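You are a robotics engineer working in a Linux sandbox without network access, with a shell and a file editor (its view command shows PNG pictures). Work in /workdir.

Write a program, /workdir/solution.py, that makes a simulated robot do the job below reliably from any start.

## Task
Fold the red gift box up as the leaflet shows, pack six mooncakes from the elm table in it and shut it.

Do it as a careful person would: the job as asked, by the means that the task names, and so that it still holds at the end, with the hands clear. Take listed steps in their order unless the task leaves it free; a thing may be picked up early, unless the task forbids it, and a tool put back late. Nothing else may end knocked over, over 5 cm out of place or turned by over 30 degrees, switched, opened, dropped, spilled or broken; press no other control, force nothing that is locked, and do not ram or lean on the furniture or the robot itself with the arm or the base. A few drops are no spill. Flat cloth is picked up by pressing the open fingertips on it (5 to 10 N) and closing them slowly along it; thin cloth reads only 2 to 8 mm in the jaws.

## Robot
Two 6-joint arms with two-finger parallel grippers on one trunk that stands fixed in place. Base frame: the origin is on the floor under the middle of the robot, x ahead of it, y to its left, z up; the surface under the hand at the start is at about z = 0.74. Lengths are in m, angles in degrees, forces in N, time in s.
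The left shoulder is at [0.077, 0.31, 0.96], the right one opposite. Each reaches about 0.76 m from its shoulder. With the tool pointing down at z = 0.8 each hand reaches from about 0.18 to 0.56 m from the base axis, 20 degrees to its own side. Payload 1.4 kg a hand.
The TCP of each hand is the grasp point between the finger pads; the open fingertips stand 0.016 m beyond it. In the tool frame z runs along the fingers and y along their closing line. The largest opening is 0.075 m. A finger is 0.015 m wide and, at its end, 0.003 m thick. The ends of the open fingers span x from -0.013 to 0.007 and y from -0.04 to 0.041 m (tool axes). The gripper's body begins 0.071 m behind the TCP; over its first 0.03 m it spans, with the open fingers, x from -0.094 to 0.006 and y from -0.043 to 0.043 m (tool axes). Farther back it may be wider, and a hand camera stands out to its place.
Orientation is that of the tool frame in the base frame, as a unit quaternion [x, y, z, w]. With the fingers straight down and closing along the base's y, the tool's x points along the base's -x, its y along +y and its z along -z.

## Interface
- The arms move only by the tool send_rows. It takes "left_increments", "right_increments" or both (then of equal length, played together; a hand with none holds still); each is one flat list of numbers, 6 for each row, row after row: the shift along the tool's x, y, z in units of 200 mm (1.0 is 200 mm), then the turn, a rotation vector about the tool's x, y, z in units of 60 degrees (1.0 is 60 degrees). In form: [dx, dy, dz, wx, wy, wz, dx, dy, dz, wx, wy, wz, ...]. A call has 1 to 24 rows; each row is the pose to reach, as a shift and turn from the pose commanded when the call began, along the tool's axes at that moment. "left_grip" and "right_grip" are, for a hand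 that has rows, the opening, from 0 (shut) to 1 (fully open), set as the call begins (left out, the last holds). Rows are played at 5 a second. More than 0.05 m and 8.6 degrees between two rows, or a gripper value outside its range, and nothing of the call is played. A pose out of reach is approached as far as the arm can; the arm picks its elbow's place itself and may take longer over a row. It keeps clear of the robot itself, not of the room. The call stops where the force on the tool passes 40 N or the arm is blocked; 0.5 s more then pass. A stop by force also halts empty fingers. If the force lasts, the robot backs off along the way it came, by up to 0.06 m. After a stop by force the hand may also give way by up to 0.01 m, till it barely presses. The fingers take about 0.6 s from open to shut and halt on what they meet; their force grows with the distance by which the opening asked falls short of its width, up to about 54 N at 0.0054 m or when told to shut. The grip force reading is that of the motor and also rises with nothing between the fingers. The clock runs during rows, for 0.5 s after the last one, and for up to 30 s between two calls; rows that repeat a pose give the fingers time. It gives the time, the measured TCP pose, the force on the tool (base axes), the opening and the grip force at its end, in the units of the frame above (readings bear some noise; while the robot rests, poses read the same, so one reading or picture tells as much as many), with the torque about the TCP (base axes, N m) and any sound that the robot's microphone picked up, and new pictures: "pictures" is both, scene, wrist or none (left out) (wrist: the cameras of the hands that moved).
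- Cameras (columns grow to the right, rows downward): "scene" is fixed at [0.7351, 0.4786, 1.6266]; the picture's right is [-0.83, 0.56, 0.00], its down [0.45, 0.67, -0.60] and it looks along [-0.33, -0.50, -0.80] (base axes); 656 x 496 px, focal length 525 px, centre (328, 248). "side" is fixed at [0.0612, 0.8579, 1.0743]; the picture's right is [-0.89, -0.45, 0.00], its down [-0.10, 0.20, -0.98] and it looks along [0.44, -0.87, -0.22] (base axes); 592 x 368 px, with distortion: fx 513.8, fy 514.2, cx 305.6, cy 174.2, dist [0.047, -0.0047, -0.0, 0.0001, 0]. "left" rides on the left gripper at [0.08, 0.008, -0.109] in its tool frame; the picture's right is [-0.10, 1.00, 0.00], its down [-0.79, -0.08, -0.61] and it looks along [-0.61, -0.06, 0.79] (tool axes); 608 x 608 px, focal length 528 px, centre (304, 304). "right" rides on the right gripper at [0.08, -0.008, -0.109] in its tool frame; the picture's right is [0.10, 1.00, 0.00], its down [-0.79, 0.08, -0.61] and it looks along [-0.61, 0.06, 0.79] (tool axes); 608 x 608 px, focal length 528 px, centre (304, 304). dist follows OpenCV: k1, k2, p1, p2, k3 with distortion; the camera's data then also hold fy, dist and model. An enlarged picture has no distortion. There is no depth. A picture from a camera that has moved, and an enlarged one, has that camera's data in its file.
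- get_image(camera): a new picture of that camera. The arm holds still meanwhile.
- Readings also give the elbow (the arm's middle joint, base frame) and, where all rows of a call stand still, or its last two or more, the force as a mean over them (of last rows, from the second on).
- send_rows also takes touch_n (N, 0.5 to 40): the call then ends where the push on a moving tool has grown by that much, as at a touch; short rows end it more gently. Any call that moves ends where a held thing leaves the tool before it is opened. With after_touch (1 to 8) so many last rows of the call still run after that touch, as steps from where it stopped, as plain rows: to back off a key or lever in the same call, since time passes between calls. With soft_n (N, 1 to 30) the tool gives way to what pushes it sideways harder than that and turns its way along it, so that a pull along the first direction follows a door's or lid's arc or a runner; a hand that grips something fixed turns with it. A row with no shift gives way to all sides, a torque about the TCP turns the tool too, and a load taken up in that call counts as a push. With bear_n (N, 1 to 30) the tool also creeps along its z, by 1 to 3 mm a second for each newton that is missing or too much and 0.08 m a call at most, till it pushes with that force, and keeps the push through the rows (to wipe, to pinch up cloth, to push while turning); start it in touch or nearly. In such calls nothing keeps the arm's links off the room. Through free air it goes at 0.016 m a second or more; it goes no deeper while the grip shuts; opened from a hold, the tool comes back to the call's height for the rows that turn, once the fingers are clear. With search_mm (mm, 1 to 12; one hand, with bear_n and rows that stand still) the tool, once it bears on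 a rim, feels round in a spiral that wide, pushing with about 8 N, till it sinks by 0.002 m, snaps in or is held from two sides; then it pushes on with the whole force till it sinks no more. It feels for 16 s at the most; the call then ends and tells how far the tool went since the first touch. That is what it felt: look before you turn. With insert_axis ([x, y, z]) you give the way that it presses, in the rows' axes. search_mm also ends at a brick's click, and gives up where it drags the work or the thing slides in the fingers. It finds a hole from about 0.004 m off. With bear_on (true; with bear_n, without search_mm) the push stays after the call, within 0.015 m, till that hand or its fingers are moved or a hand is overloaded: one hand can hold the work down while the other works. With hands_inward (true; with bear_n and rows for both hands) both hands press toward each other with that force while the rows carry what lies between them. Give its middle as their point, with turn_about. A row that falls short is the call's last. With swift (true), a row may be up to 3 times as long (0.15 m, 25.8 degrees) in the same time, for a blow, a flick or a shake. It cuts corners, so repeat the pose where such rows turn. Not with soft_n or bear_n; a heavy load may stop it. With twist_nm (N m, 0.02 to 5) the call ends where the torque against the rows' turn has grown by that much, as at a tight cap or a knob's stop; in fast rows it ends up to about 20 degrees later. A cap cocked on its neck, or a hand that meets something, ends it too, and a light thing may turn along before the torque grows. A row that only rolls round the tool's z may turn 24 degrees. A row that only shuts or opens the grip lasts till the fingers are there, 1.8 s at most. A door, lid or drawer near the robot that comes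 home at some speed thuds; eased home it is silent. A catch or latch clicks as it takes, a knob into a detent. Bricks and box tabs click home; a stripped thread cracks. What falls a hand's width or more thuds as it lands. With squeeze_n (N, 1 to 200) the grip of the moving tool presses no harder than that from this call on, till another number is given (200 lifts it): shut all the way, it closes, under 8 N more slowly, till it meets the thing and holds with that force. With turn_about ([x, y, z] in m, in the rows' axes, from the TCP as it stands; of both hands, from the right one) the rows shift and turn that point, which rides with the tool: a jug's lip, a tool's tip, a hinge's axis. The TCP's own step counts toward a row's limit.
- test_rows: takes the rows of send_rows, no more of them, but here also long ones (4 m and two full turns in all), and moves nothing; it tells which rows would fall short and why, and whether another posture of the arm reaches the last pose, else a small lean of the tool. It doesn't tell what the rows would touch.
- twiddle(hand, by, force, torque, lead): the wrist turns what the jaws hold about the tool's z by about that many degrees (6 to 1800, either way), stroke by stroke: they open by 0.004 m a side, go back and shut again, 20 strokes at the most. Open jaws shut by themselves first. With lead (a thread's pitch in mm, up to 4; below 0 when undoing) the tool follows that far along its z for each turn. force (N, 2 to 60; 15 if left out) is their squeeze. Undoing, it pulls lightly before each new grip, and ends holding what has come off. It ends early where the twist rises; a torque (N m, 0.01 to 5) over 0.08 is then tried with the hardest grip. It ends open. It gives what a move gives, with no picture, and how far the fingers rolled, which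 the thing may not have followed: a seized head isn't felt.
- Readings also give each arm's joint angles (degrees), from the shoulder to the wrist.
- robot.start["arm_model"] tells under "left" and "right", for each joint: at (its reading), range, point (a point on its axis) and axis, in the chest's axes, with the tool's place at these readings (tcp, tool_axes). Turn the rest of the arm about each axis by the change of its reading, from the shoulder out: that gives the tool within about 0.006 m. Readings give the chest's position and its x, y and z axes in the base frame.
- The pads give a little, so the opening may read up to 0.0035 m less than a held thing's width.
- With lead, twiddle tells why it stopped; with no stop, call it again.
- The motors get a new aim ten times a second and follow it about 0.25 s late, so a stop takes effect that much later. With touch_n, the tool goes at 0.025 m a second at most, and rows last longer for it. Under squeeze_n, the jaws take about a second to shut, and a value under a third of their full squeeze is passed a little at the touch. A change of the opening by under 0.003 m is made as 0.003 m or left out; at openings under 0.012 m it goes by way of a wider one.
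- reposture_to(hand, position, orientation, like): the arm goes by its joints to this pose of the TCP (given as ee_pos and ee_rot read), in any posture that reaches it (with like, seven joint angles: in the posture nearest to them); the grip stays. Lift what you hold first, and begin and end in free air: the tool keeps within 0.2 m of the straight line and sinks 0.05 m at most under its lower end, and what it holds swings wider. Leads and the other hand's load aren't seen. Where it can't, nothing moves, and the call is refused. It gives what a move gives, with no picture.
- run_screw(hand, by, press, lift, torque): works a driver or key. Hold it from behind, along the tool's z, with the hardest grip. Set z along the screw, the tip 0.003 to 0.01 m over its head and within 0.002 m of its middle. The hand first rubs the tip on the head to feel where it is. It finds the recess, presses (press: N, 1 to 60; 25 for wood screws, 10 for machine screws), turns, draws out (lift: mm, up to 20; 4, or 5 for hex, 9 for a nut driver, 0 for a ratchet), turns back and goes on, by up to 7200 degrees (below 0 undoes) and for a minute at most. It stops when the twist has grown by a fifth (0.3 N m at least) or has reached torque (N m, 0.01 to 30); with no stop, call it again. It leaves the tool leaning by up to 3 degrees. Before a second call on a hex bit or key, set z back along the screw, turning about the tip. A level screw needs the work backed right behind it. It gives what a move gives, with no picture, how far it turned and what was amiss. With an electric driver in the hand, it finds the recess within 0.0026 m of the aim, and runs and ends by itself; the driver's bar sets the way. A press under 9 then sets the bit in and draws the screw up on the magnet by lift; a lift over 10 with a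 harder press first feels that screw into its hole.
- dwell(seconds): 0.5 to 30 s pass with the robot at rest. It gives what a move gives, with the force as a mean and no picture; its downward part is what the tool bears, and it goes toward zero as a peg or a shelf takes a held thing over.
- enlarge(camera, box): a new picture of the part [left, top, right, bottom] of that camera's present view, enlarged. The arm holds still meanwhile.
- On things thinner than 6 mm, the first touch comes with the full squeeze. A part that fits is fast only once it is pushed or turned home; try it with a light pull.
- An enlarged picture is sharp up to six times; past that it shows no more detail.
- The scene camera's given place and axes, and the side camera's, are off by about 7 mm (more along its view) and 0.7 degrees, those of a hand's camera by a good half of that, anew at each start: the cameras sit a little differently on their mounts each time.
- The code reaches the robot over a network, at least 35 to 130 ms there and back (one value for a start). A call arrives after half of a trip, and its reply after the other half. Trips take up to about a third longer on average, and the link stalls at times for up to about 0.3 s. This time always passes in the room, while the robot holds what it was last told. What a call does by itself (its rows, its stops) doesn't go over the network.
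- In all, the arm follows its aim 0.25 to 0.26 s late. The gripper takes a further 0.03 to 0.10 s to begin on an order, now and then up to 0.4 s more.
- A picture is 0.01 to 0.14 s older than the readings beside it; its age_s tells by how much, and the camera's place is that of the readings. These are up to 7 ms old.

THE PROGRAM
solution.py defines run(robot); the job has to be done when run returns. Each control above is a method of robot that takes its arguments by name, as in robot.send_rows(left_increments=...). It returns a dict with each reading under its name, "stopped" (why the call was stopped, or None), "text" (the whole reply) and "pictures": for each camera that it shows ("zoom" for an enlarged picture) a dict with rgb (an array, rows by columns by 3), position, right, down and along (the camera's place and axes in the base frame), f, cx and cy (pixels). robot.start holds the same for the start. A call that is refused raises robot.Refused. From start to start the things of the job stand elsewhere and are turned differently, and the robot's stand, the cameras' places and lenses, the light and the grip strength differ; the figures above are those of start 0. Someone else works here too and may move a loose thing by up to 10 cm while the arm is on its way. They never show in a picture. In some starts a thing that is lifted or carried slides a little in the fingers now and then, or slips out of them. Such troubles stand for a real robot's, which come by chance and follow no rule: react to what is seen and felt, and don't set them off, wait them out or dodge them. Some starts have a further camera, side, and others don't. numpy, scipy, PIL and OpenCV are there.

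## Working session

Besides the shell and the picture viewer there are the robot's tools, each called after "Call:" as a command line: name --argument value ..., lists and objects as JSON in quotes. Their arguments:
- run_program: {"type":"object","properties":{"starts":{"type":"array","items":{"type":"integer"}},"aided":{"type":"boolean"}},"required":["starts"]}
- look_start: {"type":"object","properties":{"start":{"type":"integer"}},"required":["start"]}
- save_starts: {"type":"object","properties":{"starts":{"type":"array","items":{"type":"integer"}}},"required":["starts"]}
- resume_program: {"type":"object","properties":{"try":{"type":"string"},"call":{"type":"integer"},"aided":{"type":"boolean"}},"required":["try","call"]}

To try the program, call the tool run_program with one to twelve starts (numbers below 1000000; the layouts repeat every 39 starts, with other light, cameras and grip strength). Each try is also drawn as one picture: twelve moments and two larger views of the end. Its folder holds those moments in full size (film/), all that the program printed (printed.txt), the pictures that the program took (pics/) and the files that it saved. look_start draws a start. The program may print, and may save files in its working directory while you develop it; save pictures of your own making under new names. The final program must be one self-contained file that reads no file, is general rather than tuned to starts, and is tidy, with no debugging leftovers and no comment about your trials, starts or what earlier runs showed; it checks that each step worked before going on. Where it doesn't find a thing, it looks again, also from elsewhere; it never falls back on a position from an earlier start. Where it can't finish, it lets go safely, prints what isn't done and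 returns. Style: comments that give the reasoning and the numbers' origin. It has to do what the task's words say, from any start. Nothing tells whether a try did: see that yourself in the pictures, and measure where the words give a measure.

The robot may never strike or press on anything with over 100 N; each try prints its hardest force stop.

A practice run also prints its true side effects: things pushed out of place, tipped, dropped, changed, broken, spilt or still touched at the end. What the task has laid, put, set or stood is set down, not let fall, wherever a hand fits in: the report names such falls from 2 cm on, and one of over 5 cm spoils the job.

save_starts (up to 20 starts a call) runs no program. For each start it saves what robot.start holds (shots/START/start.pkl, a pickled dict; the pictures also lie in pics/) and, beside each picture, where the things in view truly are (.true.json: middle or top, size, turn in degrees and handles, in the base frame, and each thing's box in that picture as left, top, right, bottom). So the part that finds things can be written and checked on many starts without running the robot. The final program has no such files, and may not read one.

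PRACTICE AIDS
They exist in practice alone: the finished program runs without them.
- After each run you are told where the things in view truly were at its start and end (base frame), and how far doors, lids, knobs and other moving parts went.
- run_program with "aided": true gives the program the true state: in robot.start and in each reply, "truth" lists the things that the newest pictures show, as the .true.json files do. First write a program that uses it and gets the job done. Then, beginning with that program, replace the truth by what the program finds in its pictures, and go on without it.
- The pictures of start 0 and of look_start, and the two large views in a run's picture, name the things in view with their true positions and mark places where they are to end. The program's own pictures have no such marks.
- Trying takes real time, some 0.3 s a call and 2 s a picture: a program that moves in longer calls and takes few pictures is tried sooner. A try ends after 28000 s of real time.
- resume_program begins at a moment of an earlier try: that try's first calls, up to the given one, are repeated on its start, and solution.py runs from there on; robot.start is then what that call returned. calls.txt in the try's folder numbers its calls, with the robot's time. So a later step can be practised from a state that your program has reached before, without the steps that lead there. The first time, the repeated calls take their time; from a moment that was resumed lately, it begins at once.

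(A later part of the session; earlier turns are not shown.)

```bash
cd /workdir; wc -l src/*.py; cat src/6_steps.py | sed -n 1,480p
```

```text
   189 src/1_math.py
   106 src/2_carton.py
    78 src/3_body.py
   528 src/4_sight.py
   504 src/5_cell.py
   866 src/6_steps.py
    80 src/7_main.py
  2351 total


# ------------------------------------------------------------------------------------------------
# Taking hold of card. A crease is stiff up to some 25 degrees and soft beyond. Let go, it springs
# back to about 0.58 of the angle at which it was held, if that lasted 8 s or more; so a panel that
# is to stand square by itself is held near 147 degrees.

FLAT = np.eye(4)
SETTING = 9
OVER = 147
PANEL_LENGTH = {"side": 41.1 * MM, "inner": 40.1 * MM, "flap": 32.5 * MM}
SLANTS, FLIPS = (0, -20, 20, -35, 35, -50, 50), (1, -1)
AZIMUTHS = range(0, 360, 30)
FRONT, LID = ("front", "rim", "inner"), ("back", "lid", "flap")


def corner_rise(slant):
    """A slanted finger stands on a corner of its end, so its middle is higher."""
    return 4 * MM * abs(np.sin(np.radians(slant)))


class Bite:
    """A way for the jaws to take a panel: where along its crease, how slanted, and which way round."""

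    def __init__(self, name, along, slant, flip):
        self.name, self.along, self.slant, self.flip = name, along, slant, flip
        self.axis = PANELS[name][2]
        self.out = cross(Z, self.axis)
        self.touch = (name, PANELS[name][0])

    def axes(self, slant):
        """The fingers on the flat panel's faces, pointing at its crease."""
        z = turn(Z, slant) @ -self.out
        return np.column_stack([cross(self.flip * Z, z), self.flip * Z, z])

    def held(self, folds, out, floor=FLAT, width=0.004, force=NONE):
        """The panel between the jaws, their tips so far out from the crease."""
        T = floor @ motion_of(self.name, folds) @ pose(self.axes(self.slant), on_panel(self.name, self.along, out))
        return Key(T, width, force, folds=folds, touch=self.touch, floor=floor)

    def edge(self, folds, floor):
        length_of_panel = PANEL_LENGTH[self.name if self.name in PANEL_LENGTH else self.name[0]]
        return apply(floor @ motion_of(self.name, folds), on_panel(self.name, self.along, length_of_panel, -CARD / 2))

    def lift(self, shape, lean, push, loads):
        """Keys that take a panel off the table; shape gives the carton's folds and floor along the way.

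        The outer finger lands beside the free edge and lifts it by friction. The edge hangs on a
        corner of the finger's end, so once there is room below, the hand slants and skews to walk
        that corner under it. Then the card slides in between the fingers.
        """
        clear, keys = 0.024 * 0.2 / self.edge(*shape(0.2))[2], []
        for share, width, depth, slant, skew in (
                (0, 0.07, 0, 0, -6), (0.8 * clear, 0.06, 0, 0, -6), (clear, 0.06, 0, self.slant, -6),
                (clear + 0.06, 0.045, 0, self.slant, 5), (0.6, 0.03, 0, self.slant, 2),
                (1, 0.019, 0, self.slant, 0), (1, 0.019, 0.024, self.slant, 0)):
            folds, floor = shape(share)
            edge = self.edge(folds, floor)
            rise = unit(self.edge(*shape(share + 0.01)) - edge)
            force = push * cross(self.axis, rise) + np.interp(share, [0, 0.4, 1], [0, *loads]) * rise
            R = turn(self.axis, 83 - (lean - 7) * share ** 2) @ turn(self.out, skew * np.sign(self.slant))
            tip = edge + R @ (width / 2 * Z - (depth - corner_rise(slant)) * self.out)
            keys.append(Key(pose(R @ self.axes(slant), tip), width, force, -self.flip * width / 2 * Y, folds, self.touch, floor))
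        beside = keys[0].but(0.012 * self.out, force=-6 * Z)
        return [beside.slack(0.05 * Z), beside, keys[0].but(force=keys[0].force - 4 * Z)] + keys[1:]

    def straddle(self, width, inside, press=8):
        """Both fingertips level with the floor, the inner one bearing on it so far inside the crease."""
        return self.held({self.name: 90}, 0).but(
            self.out * (width / 2 - inside) + (CARD / 2 + 1.25 * corner_rise(self.slant)) * Z,
            width=width, force=-press * Z, at=self.flip * width / 2 * Y, folds={})


LIFT_KEYS = 9


def take_edge(cell, side, keys):
    """Play a lift and shut the jaws on the card."""
    cell.land(side, keys[1])
    cell.do(side, keys[2], pace=(0.008, 6, 3))
    for key in keys[3:LIFT_KEYS]:
        cell.do(side, key, pace=(0.012, 4, 5), grip=key.width)
    cell.pinch(side, key.but(force=key.force / 2))


def take_side(cell, side, bite):
    """One finger pins the floor by the crease, and the other, in closing, wipes the side upright.

    Up to some 60 degrees the side's edge sticks to the pad and lifts the hand, so the push stays on.
    """
    cell.land(side, bite.straddle(0.066, 0.012))
    for width, inside in ((0.04, 0.008), (0.02, 0.006), (0.01, 0.004))[cell.belief.folds[bite.name] > 55:]:
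        key = bite.straddle(width, inside, 12)
        cell.do(side, key, grip=width, hold=2)
    cell.pinch(side, key)


def beak(wall, outer, across, force, slant, flip, folds=(), along=0.0):
    """The jaws at the front or back wall, seen from the side, in mm.

    outer is the outer fingertip, out from the box's middle and up; across leads from it to the
    other fingertip, inward and up; the force is inward and up too.
    """
    s = 1 if wall == "back" else -1
    outer, across = MM * np.array([0, s * outer[0], outer[1]]), MM * np.array([0, -s * across[0], across[1]])
    R = turn(X, angle_about(-s * Y, across, X) + 90 * s) @ Bite(wall, 0, slant, flip).axes(slant)
    T = pose(R, outer + across / 2 + corner_rise(slant) * Z + along * X)
    return Key(T, length(across), (0, -s * force[0], force[1]), folds=folds, touch=FRONT + LID)


def outside(name, out, folds, off=0):
    """The y and z of a point so far out on a panel's outer face and so far off it, all in mm."""
    return apply(motion_of(name, folds), on_panel(name, 0, out * MM, -CARD / 2 - off * MM))[1:] / MM


def pressing(point, tilt, azimuth, roll, width, force, **rest):
    """The fingertips bearing on a level face."""
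    R = aim(heading(azimuth, tilt), -heading(azimuth + roll))
    return Key(pose(R, np.asarray(point) + corner_rise(tilt) * Z), width, -force * Z, **rest)


# ------------------------------------------------------------------------------------------------
# The helping hand. The blank weighs next to nothing, so all but the sides need it held down.

class Hold(Task):
    """Both open fingertips bear on card that still lies flat."""

    def __init__(self, cell, places, force):
        super().__init__(cell)
        self.grid, self.force = [places, (0, 15, 30), AZIMUTHS, (0, 180)], force

    def keys(self, y, *lean):
        key = pressing([0, y, CARD], *lean, 0.06, self.force, touch=("floor",) + FRONT + LID)
        return [key.slack(0.07 * Z), key]

    def cost(self, y, tilt, azimuth, roll):
        return tilt / 300 + (tilt == 0 and roll > 0)

    def take_hold(self, way):
        self.cell.land(way.side, self.keys(*way.how)[1])

    def release(self, way):
        above, key = self.keys(*way.how)
        self.cell.do(way.side, key.slack(), above)

    def leave(self, way):
        self.release(way)
        self.cell.travel({way.side: self.cell.lookouts(way.side)[0]})


class Pin(Hold):
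    """The shut fingers bear on the far side, near enough to its crease to keep it flat while the floor tips."""

    def __init__(self, cell):
        super().__init__(cell, (0.045, 0.02, -0.02, -0.045), 18)
        self.grid[1:] = (5, 20, 35), AZIMUTHS, (0, -90, 90)

    def keys(self, y, *lean):
        key = pressing([-0.105, y, CARD], *lean, 0, self.force, touch=("floor", ("side", FAR)),
                       folds={("side", FAR): RaiseSides.TIPPED}, floor=tipped(RaiseSides.TIPPED))
        return [key.slack(0.05 * Z, folds={}, floor=FLAT), key]

    def cost(self, y, tilt, azimuth, roll):
        return tilt / 300


class Clamp(Hold):
    """The jaws hold the finished front wall, which is stiff, from above."""

    THICKNESS = 9.4 * MM

    def __init__(self, cell):
        Task.__init__(self, cell)
        self.grid = [SLANTS, FLIPS, (0, -0.04, 0.04)]

    def keys(self, slant, flip, along):
        key = beak("front", (83, 26), (24, 0), (0, 0), slant, flip, along=along)
        return [key.but(0.05 * Z), key]

    def cost(self, slant, flip, along):
        return abs(slant) / 300 + 2 * abs(along)

    def take_hold(self, way):
        key = self.keys(*way.how)[1]
        self.cell.do(way.side, key, hold=1)
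        self.cell.pinch(way.side, key, self.THICKNESS)

    def release(self, way):
        self.cell.let_go(way.side, self.keys(*way.how)[1], 0.024)


# ------------------------------------------------------------------------------------------------
# The leaflet's steps. Each one says what it expects of the creases; the next look finds the truth.

def tipped(angle):
    """The floor's motion when it tips about the far side's crease."""
    return spin(HINGES["side", FAR], -angle)


class RaiseSides(Task):
    """Lift the near edge with the far side pinned: that creases both sides, so that fingers get behind them."""

    TIPPED = 52
    grid = [((30, 30), (38, 22)), (OVER, 115, 95), (0, -0.03, 0.03), (-30, 30), FLIPS]
    together = [(np.s_[:LIFT_KEYS + 1], ALL)]

    def __init__(self, cell):
        super().__init__(cell)
        self.helper = Pin(cell)

    def keys(self, lift, over, *how):
        near, far, (tilt, lean) = ("side", NEAR), ("side", FAR), lift
        bite, down = Bite(near, *how), -4 * Z
        return (bite.lift(lambda u: ({near: 5 * u, far: tilt * u}, tipped(tilt * u)), lean, 4, (0.9, 1.5))
                + [bite.held({near: a, far: self.TIPPED}, 0.022, tipped(b)) for a, b in ((20, self.TIPPED), (50, 20), (80, 6))]
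                + [bite.held({near: a}, 0.022, force=down) for a in np.linspace(95, over, 3)]
                + [bite.held({near: 0.6 * over}, 0.022), bite.held({near: 0.6 * over}, 0.022, width=0.03).but(back=0.05)])

    def cost(self, lift, over, *how):
        return (OVER - over) / 150

    def do(self, way, aid):
        cell, side, keys = self.cell, way.side, self.approach(way, aid)
        take_edge(cell, side, keys)
        keys = keys[LIFT_KEYS:]
        cell.do(side, keys[0])
        cell.wait(5)
        self.helper.leave(aid)
        cell.belief.expect({("side", NEAR): 0.58 * way.how[1], ("side", FAR): 0.5 * self.TIPPED})
        cell.do(side, *keys[1:3])
        cell.do(side, *keys[3:6], pace=SLOW)
        cell.wait(SETTING if way.how[1] == OVER else 2)
        cell.do(side, keys[6])
        cell.let_go(side, keys[6], 0.03)


class FoldSide(Task):
    """Pinch a side from above and lay it over onto the floor; pressed down, the table takes the reaction."""

    grid = [(OVER, OVER - 7), (0, -0.045, 0.045), SLANTS, FLIPS]

    def __init__(self, cell, name):
        self.cell, self.name = cell, name

    def keys(self, over, *how):
        bite = Bite(self.name, *how)
        return ([bite.straddle(0.066, 0.012).slack(0.06 * Z), bite.straddle(0.066, 0.012)]
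                + [bite.held({self.name: a}, 0.017, force=-4 * Z) for a in np.linspace(105, over, 3)]
                + [bite.held({self.name: 88}, 0.019), bite.held({self.name: 88}, 0.019, width=0.03).but(back=0.05)])

    def cost(self, over, along, slant, flip):
        return (OVER - over) / 25 + abs(slant) / 400 + abs(along)

    def do(self, way, aid):
        cell, side, keys = self.cell, way.side, self.approach(way, aid)
        take_side(cell, side, Bite(self.name, *way.how[1:]))
        cell.belief.expect({self.name: 0.58 * way.how[0]})
        cell.do(side, *keys[2:5])
        cell.wait(SETTING)
        cell.do(side, keys[5])
        cell.let_go(side, keys[5], 0.03)


class FoldTab(Task):
    """An ear or a wing: the jaws come round it, shut, turn it over, bring it back to square and open."""

    def do(self, way, aid):
        cell, side, keys = self.cell, way.side, self.approach(way, aid)
        cell.do(side, keys[1], hold=1)
        cell.pinch(side, keys[2])
        cell.belief.expect({self.name: 0.58 * self.over})
        cell.do(side, *keys[3:6], pace=(0.012, 7.5, 12))
        cell.check_grip(side)
        cell.wait(SETTING)
        cell.do(side, keys[6], pace=(0.02, 7.5, 12))
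        cell.let_go(side, keys[6], 0.022)
        self.helper.release(aid)


class FoldEar(FoldTab):
    """The wrist may start part of the way round, with the jaws opened wider, to spare its roll."""

    grid = [(0, 12, 24, 36), FLIPS, (0, 18, 34)]

    def __init__(self, cell, name):
        self.cell, self.name = cell, name
        # The front wall pushes its ears home as it rises; the back wall would jam on its own.
        self.over = OVER if name[0] == "back ear" else 135
        folds = self.folds
        places = (-0.1, -0.135) * (abs(folds["front"]) < 8) + (0.16, 0.19, 0.22) * (abs(folds["back"] + folds["lid"]) < 8)
        self.helper = Clamp(cell) if front_is_rolled(folds) else Hold(cell, places or (0,), 16)

    def keys(self, lean, flip, ahead):
        wall, rest, out = PANELS[self.name][0], self.folds[self.name], 0.024
        bite = Bite(self.name, 0, -self.name[1] * PANELS[self.name][2][0] * (90 - lean), flip)

        def at(angle, width=0.004):
            return bite.held({wall: self.folds[wall], self.name: angle}, out, width=width)

        first, skew = rest + ahead, np.tan(np.radians(ahead))
        start = at(first, 0.028 + 0.03 * skew)
        start = start.but(-flip * start.T[:3, 1] * (out + 0.004) * skew, folds={})
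        return ([start.but(back=0.05), start] + [at(a) for a in np.linspace(first, self.over, 4)]
                + [at(86), at(86, 0.022).but(back=0.05)])

    def cost(self, lean, flip, ahead):
        return ahead / 200 + lean / 400


class CreaseRim(Task):
    """Crease the rim before the wall goes up: it is the stiffer of the two creases and would stay flat."""

    sides = ("left",)
    grid = [(12, 20), (0, -0.018, 0.018), (-30, 30), FLIPS]
    together = [(np.s_[:LIFT_KEYS + 1], ALL)]
    # The front, rim and inner creases and the push downward. With the front wall steep, the push
    # bends the rim; then the wall is laid down again over it.
    STAGES = ((70, 10, 9, 8), (78, 20, 18, 16), (78, 32, 20, 20), (66, 44, 18, 18), (45, 62, 16, 12),
              (15, 95, 15, 6), (28, 56, 4, 0))

    def __init__(self, cell):
        super().__init__(cell)
        self.helper = Hold(cell, (0.02, 0.04), 22)

    def keys(self, lean, *how):
        def shape(u):
            return {"front": 58 * u, "rim": 9 * min(u / 0.45, 1), "inner": 7 * min(u / 0.45, 1)}, FLAT

        bite = Bite("inner", *how)
        keys = [bite.held(dict(zip(FRONT, stage)), 0.024, force=-stage[3] * Z) for stage in self.STAGES]
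        return bite.lift(shape, lean, 4.5, (4, 2.5)) + keys + [keys[-1].but(back=0.05, width=0.03)]

    def do(self, way, aid):
        cell, side, keys = self.cell, way.side, self.approach(way, aid)
        take_edge(cell, side, keys)
        keys = keys[LIFT_KEYS:]
        cell.do(side, keys[0], pace=SLOW)
        self.helper.leave(aid)
        cell.belief.expect({"front": 23, "rim": 60, "inner": 3})
        for key in keys[1:6]:
            cell.do(side, key, pace=CREEP, hold=1)
        cell.wait(SETTING)
        cell.do(side, keys[6])
        cell.let_go(side, keys[6], 0.03)


class LockFront(Task):
    """Clamped lightly at the top, the inner wall's tabs stand over their slots; a push drags them in."""

    sides = ("left",)

    def __init__(self, cell, along=0.0):
        super().__init__(cell)
        self.grid = [SLANTS[:5], FLIPS, (along,)]

    def keys(self, slant, flip, along):
        key = beak("front", (84, 26), (26, 0), (0, 0), slant, flip, dict(zip(FRONT, (90, 80, 98))), along)
        return [key.but(0.05 * Z), key, key.but(force=-24 * Z)]

    def cost(self, slant, flip, along):
        return abs(slant) / 200

    def push(self, side, key):
        cell = self.cell
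        cell.do(side, key, hold=1)
        cell.do(side, key, grip=0, squeeze_n=10, hold=9)
        for force in (6, 12, 18, 24):
            if cell.clicks < 2:
                cell.do(side, key.but(force=-force * Z), pace=(0.004, 3, 3), hold=3)
        cell.do(side, Key(cell.tip(side)), grip=0.014, squeeze_n=FULL_SQUEEZE, hold=4)
        cell.let_go(side, key)

    def do(self, way, aid):
        self.push(way.side, self.approach(way, aid)[1])


class RollFront(Task):
    """The outer finger pushes the front wall upright; the other rides on the inner wall and rolls it down."""

    sides = ("left",)
    grid = [SLANTS[:5], FLIPS]
    together = [(np.s_[:9], ALL)]
    # The outer fingertip, the way to the other, the push, and the creases as they then are.
    STAGES = (((162, 65), (27, 36), (0, 0), ()), ((162, 11), (27, 36), (0, 0), ()), ((140, 11), (27, 36), (0, 0), ()),
              ((120, 17), (27, 36), (1, 0), (36, 68, 4)), ((97, 21), (27, 36), (2, 0), (50, 70, 4)),
              ((85, 24), (27, 36), (5, 0), (70, 65, 4)), ((76, 26), (27, 36), (6, 0), (90, 60, 3)),
              ((76, 26), (36, 27), (3, -2), (90, 75, 4)), ((76, 25), (38, 17), (2, -6), (90, 92, 8)),
              ((76, 23), (37, 10), (1, -12), (90, 95, 25)), ((76, 19), (34, 5), (1, -12), (90, 95, 40)),
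              ((76, 15), (26, 1), (0, -8), (90, 92, 62)), ((76, 12), (18, 0), (0, -6), (90, 80, 88)))

    def __init__(self, cell):
        super().__init__(cell)
        self.helper = Hold(cell, (0.03, 0.05), 22)

    def keys(self, slant, flip):
        return [beak("front", *stage[:3], slant, flip, zip(FRONT, stage[3])) for stage in self.STAGES]

    def cost(self, slant, flip):
        return abs(slant) / 200

    def do(self, way, aid):
        cell, side, keys = self.cell, way.side, self.approach(way, aid)
        cell.do(side, *keys[1:3])
        cell.do(side, *keys[3:7], pace=CREEP, hold=2)
        for key in keys[7:]:
            cell.do(side, key, pace=CREEP)
            cell.do(side, key, grip=key.width, hold=2)
            if key is keys[8]:
                self.helper.leave(aid)
        cell.belief.expect({"front": 90, "rim": 80, "inner": 98,
                            **{(name, s): 89 for name in ("side", "front ear") for s in (NEAR, FAR)}})
        lock = LockFront(cell)
        lock.push(side, lock.keys(*way.how, 0.0)[1])


class LiftLid(Task):
    """Take the flap's edge off the table and pull it up, which creases the lid and the back wall."""

    sides = ("right",)
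    grid = [(14, 22), (0, -0.04, 0.04), (-30, 30), FLIPS]

    def __init__(self, cell):
        super().__init__(cell)
        self.helper = Hold(cell, (0.02, 0.035), 26)

    def keys(self, lean, *how):
        def shape(u):
            soft = np.interp(u, [0, 0.6, 1], [0, 1, 0.45])
            return {"back": 50 * u - 12 * soft, "lid": 11 * soft, "flap": 1.5 * soft}, FLAT

        bite = Bite("flap", *how)
        eased = bite.held({"back": 30, "lid": 26}, 0.017)
        return bite.lift(shape, lean, 4, (1.5, 0.5)) + [bite.held({"back": 60, "lid": 25}, 0.017, force=12 * Z),
                                                        eased, eased.but(back=0.05, width=0.03)]

    def do(self, way, aid):
        cell, side, keys = self.cell, way.side, self.approach(way, aid)
        take_edge(cell, side, keys)
        cell.belief.expect({"back": 31, "lid": 22})
        cell.do(side, keys[-3])
        cell.wait(5)
        cell.do(side, keys[-2])
        cell.let_go(side, keys[-2], 0.03)
        self.helper.release(aid)


class FoldWing(FoldTab):
    """The lid follows the hand easily, so it may be raised or lowered to suit the wrist."""

    sides = ("right",)
    grid = [(25, 45, 55, 65, 80), FLIPS, (0, 25, 50), (0, -10, 10)]
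    over, place = OVER, (0.42, 0.06, 156)

    def __init__(self, cell, name):
        self.cell, self.name, self.helper = cell, name, Clamp(cell)

    def keys(self, slant, flip, ahead, raised):
        sign, rest = PANELS[self.name][2][1], self.folds
        bite = Bite(self.name, sign * 0.036, -sign * slant, flip)

        def at(angle, raised=0, width=0.004):
            return bite.held({"back": rest["back"] + raised, "lid": rest["lid"], self.name: angle}, 0.018, width=width)

        now, first = at(rest[self.name]).T, min(rest[self.name] + ahead, 100)
        start = at(first, width=0.03 + 0.0003 * ahead)
        start = start.but(now[:3, 3] - start.T[:3, 3], folds={})
        return [start.but(-0.05 * now[:3, 2]), start, at(first), at((first + 115) / 2, raised / 2), at(115, raised),
                at(self.over, raised), at(86), at(86, width=0.022).but(back=0.05)]

    def cost(self, slant, flip, ahead, raised):
        return ahead / 300 + abs(raised) / 200


class FoldFlap(FoldTab):
    """The flap is left short of square: its spring against the front wall is what keeps the lid shut."""

    sides = ("right",)
    grid = [(30, 20, 10), (0, -0.04, 0.04), SLANTS, FLIPS]
    name, over, place = "flap", 120, (0.42, 0.06, 166)
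```

```bash
cd /workdir; cat src/2_carton.py; cat src/7_main.py
```

```text
# ------------------------------------------------------------------------------------------------
# The carton. Box frame: the origin is on the table under the middle of the floor panel, y points
# to the lid, z up; +x is the "near" side. The outlines are the die line in mm, measured on
# pictures of the flat blank. Creases lie in the card's middle plane.

CARD = 2.7 * MM
NEAR, FAR = 1, -1
CAKE_RADIUS, CAKE_HEIGHT = 24 * MM, 26 * MM


def die_line():
    """name: (parent, point on the crease, axis that folds the panel up, outline anticlockwise)."""
    def mirrored(*half):
        return list(half) + [(-x, y) for x, y in half[::-1]]

    panels = {
        "floor": (None, (0, 0), X, mirrored((96.4, -74.1), (96.4, 74.2))),
        "front": ("floor", (0, -74.1), -X, mirrored((97.9, -115.2), (97.9, -74.1))),
        "rim": ("front", (0, -115.2), -X, mirrored((94.1, -121.9), (94.1, -115.2))),
        "inner": ("rim", (0, -121.9), -X, mirrored((90.9, -162), (94.1, -121.9))),
        "back": ("floor", (0, 74.2), X, mirrored((96.4, 74.2), (96.4, 115.2))),
        "lid": ("back", (0, 115.2), X, mirrored((92.5, 115.2), (92.5, 253.1))),
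        "flap": ("lid", (0, 253.1), X, mirrored((87, 253.1), (75.5, 285.6))),
    }
    halves = {
        "side": ("floor", (96.4, 0), -Y, [(96.4, -70.7), (137.5, -70.7), (137.5, 70.7), (96.4, 70.7)]),
        "front ear": ("side", (118, -70.7), -X,
                      [(100, -70.7), (100, -124.8), (125.7, -124.8), (135.6, -104.8), (135.6, -70.7)]),
        "back ear": ("side", (118, 70.7), X,
                     [(100, 70.7), (135.6, 70.7), (135.6, 98.9), (125.6, 118.8), (100, 118.8)]),
        "wing": ("lid", (92.2, 184), -Y, [(92.2, 121.1), (96.9, 122.1), (101.9, 124.4), (110.7, 132.9),
                                          (117.9, 143.5), (125, 157.4), (125, 233.5), (92.2, 245.9)]),
    }
    for (name, (parent, (x, y), axis, outline)), s in itertools.product(halves.items(), (NEAR, FAR)):
        panels[name, s] = ((parent, s) if parent in halves else parent, (s * x, y), axis * [1, s, 1],
                           [(s * a, b) for a, b in outline[::s]])
    return {name: (parent, np.array([x * MM, y * MM, CARD / 2]), axis, np.array(outline) * MM)
            for name, (parent, (x, y), axis, outline) in panels.items()}


def lineage(name):
    """The creases between a panel and the floor, its own first."""
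    return [] if name == "floor" else [name] + lineage(PANELS[name][0])


def borders(outline):
    """The corners of an outline, each with the step to the next and that edge's outward normal."""
    steps = np.roll(outline, -1, 0) - outline
    return outline, steps, unit(steps[:, ::-1] * [1, -1])


def half_planes(outline):
    """An outline as eight half planes (normal x, normal y, offset)."""
    corners, _, normals = borders(outline)
    return np.resize(np.column_stack([normals, (normals * corners).sum(1)]), (8, 3))


PANELS = die_line()
NAMES = list(PANELS)
CREASES = NAMES[1:]
HINGES = {name: hinge(*PANELS[name][1:3]) for name in CREASES}
HALF_PLANES = np.array([half_planes(panel[3]) for panel in PANELS.values()])
CARRIES = np.array([[crease in lineage(name) for name in NAMES] for crease in CREASES])


def fold(angles):
    """Each panel's motion from its place in the flat blank, for the creases' angles in their order."""
    motions = np.zeros(angles.shape[:-1] + (len(NAMES), 4, 4)) + np.eye(4)
    for k, name in enumerate(CREASES):
        parent = motions[..., NAMES.index(PANELS[name][0]), :, :]
        motions[..., k + 1, :, :] = parent @ spin(HINGES[name], angles[..., k])
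    return motions


def motion_of(name, folds):
    return functools.reduce(np.matmul, [spin(HINGES[c], folds.get(c, 0.0)) for c in lineage(name)[::-1]])


def on_panel(name, along, out, up=0.0):
    """A point of the flat blank by its place along a crease, out from it and over the card's middle."""
    _, point, axis, _ = PANELS[name]
    return point + along * axis + out * cross(Z, axis) + up * Z


def beside(local):
    """How far points lie outside the outlines; the points are given in each panel's own frame."""
    planes = HALF_PLANES.astype(local.dtype)
    return (planes[..., :2] @ local[..., :2].swapaxes(-1, -2) - planes[..., 2:]).max(-2)


def panel_rims(spacing=5 * MM):
    """Points round each panel: place, outward normal, panel number, and whether the card is cut there."""
    rows = [(*(corner + share * step), *normal, number)
            for number, panel in enumerate(PANELS.values()) for corner, step, normal in zip(*borders(panel[3]))
            for count in [int(length(step) / spacing)] for share in (np.arange(count) + 0.5) / max(count, 1)]
    rows = np.array(rows)
    at, out = (np.column_stack([rows[:, k:k + 2], 0 * rows[:, 0]]) for k in (0, 2))
    # The two tabs stand 2.9 mm proud of the inner wall's free edge.
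    at[(at[:, 1] < -161 * MM) & (abs(abs(at[:, 0]) - 53 * MM) < 17 * MM), 1] -= 2.9 * MM
    cut = beside(np.tile(at + 1.5 * MM * out, (len(NAMES), 1, 1))).min(0) > 0
    return at + CARD / 2 * Z, out, rows[:, 4].astype(int), cut


RIM_AT, RIM_OUT, RIM_PANEL, RIM_CUT = panel_rims()


# ------------------------------------------------------------------------------------------------
# The job.

GOES = 5        # at any one step
GOOD = 0.45     # a plan that scores less is a reason to move the box first


def next_task(cell):
    """The first of the leaflet's steps that the creases show to be undone; None when the box is shut."""
    folds, goes = cell.belief.folds, cell.goes

    def short(name, wanted, enough):
        """After two goes at a crease, a smaller angle has to do."""
        return folds[name] < (wanted if goes[name] < 2 else enough)

    opening = 180 - folds["back"] - folds["lid"]
    if not front_is_rolled(folds):
        if min(folds["side", s] for s in (NEAR, FAR)) < 12:
            return RaiseSides(cell)
        for name in (("side", NEAR), ("side", FAR)):
            if short(name, 79, 70):
                return FoldSide(cell, name)
        for s, (ear, wanted, enough) in ((s, end) for end in (("back ear", 81, 72), ("front ear", 66, 50)) for s in (NEAR, FAR)):
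            if short((ear, s), wanted, enough):
                return FoldEar(cell, (ear, s))
        return CreaseRim(cell) if folds["rim"] + folds["inner"] < 35 else RollFront(cell)
    if cell.clicks < 2 and goes["LockFront"] < 3:
        return LockFront(cell, (0, 0.05, -0.05)[goes["LockFront"]])
    if opening < 15 and len(cell.room.packed) >= len(SPOTS):
        return PressLid(cell) if opening > 4 or not goes["PressLid"] else None
    if opening > 150 and not cell.room.packed and folds["flap"] < 30:
        return LiftLid(cell)
    for name in (("wing", FAR), ("wing", NEAR)):
        if short(name, 81, 72):
            return FoldWing(cell, name)
    if short("flap", 56, 45):
        return FoldFlap(cell)
    return Pack(cell) if len(cell.room.packed) < len(SPOTS) else ShutLid(cell)


def advance(cell, task):
    """Do a task, or move the box if the task has too little room where the box stands."""
    goes, (score, way, aid) = cell.goes, task.plan(cell.belief.box)
    if score < GOOD and goes["moves", task.name] < 4 and not isinstance(task, Pack):
        move = better_place(cell, task, score)
        if move:
            goes["moves", task.name] += 1
            task, (score, way, aid) = move
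    goes[task.name] += 1
    if score < -0.8:
        raise Trouble("no way is free")
    try:
        task.do(way, aid)
    except Trouble:
        task.blame(way, aid)
        raise


def run(robot):
    cell = Cell(robot)
    try:
        cell.calibrate()
        for _ in range(70):
            task = next_task(cell)
            if task is None:
                return
            if cell.goes[task.name] >= GOES:
                raise Trouble(f"{task.name} doesn't work out")
            try:
                advance(cell, task)
            except Trouble as trouble:
                print(f"{task.name}: {trouble}")
                cell.back_off()
            cell.look()
        raise Trouble("it takes too many steps")
    except Trouble as trouble:
        cell.back_off()
        print(f"Not done: {trouble}.")
```

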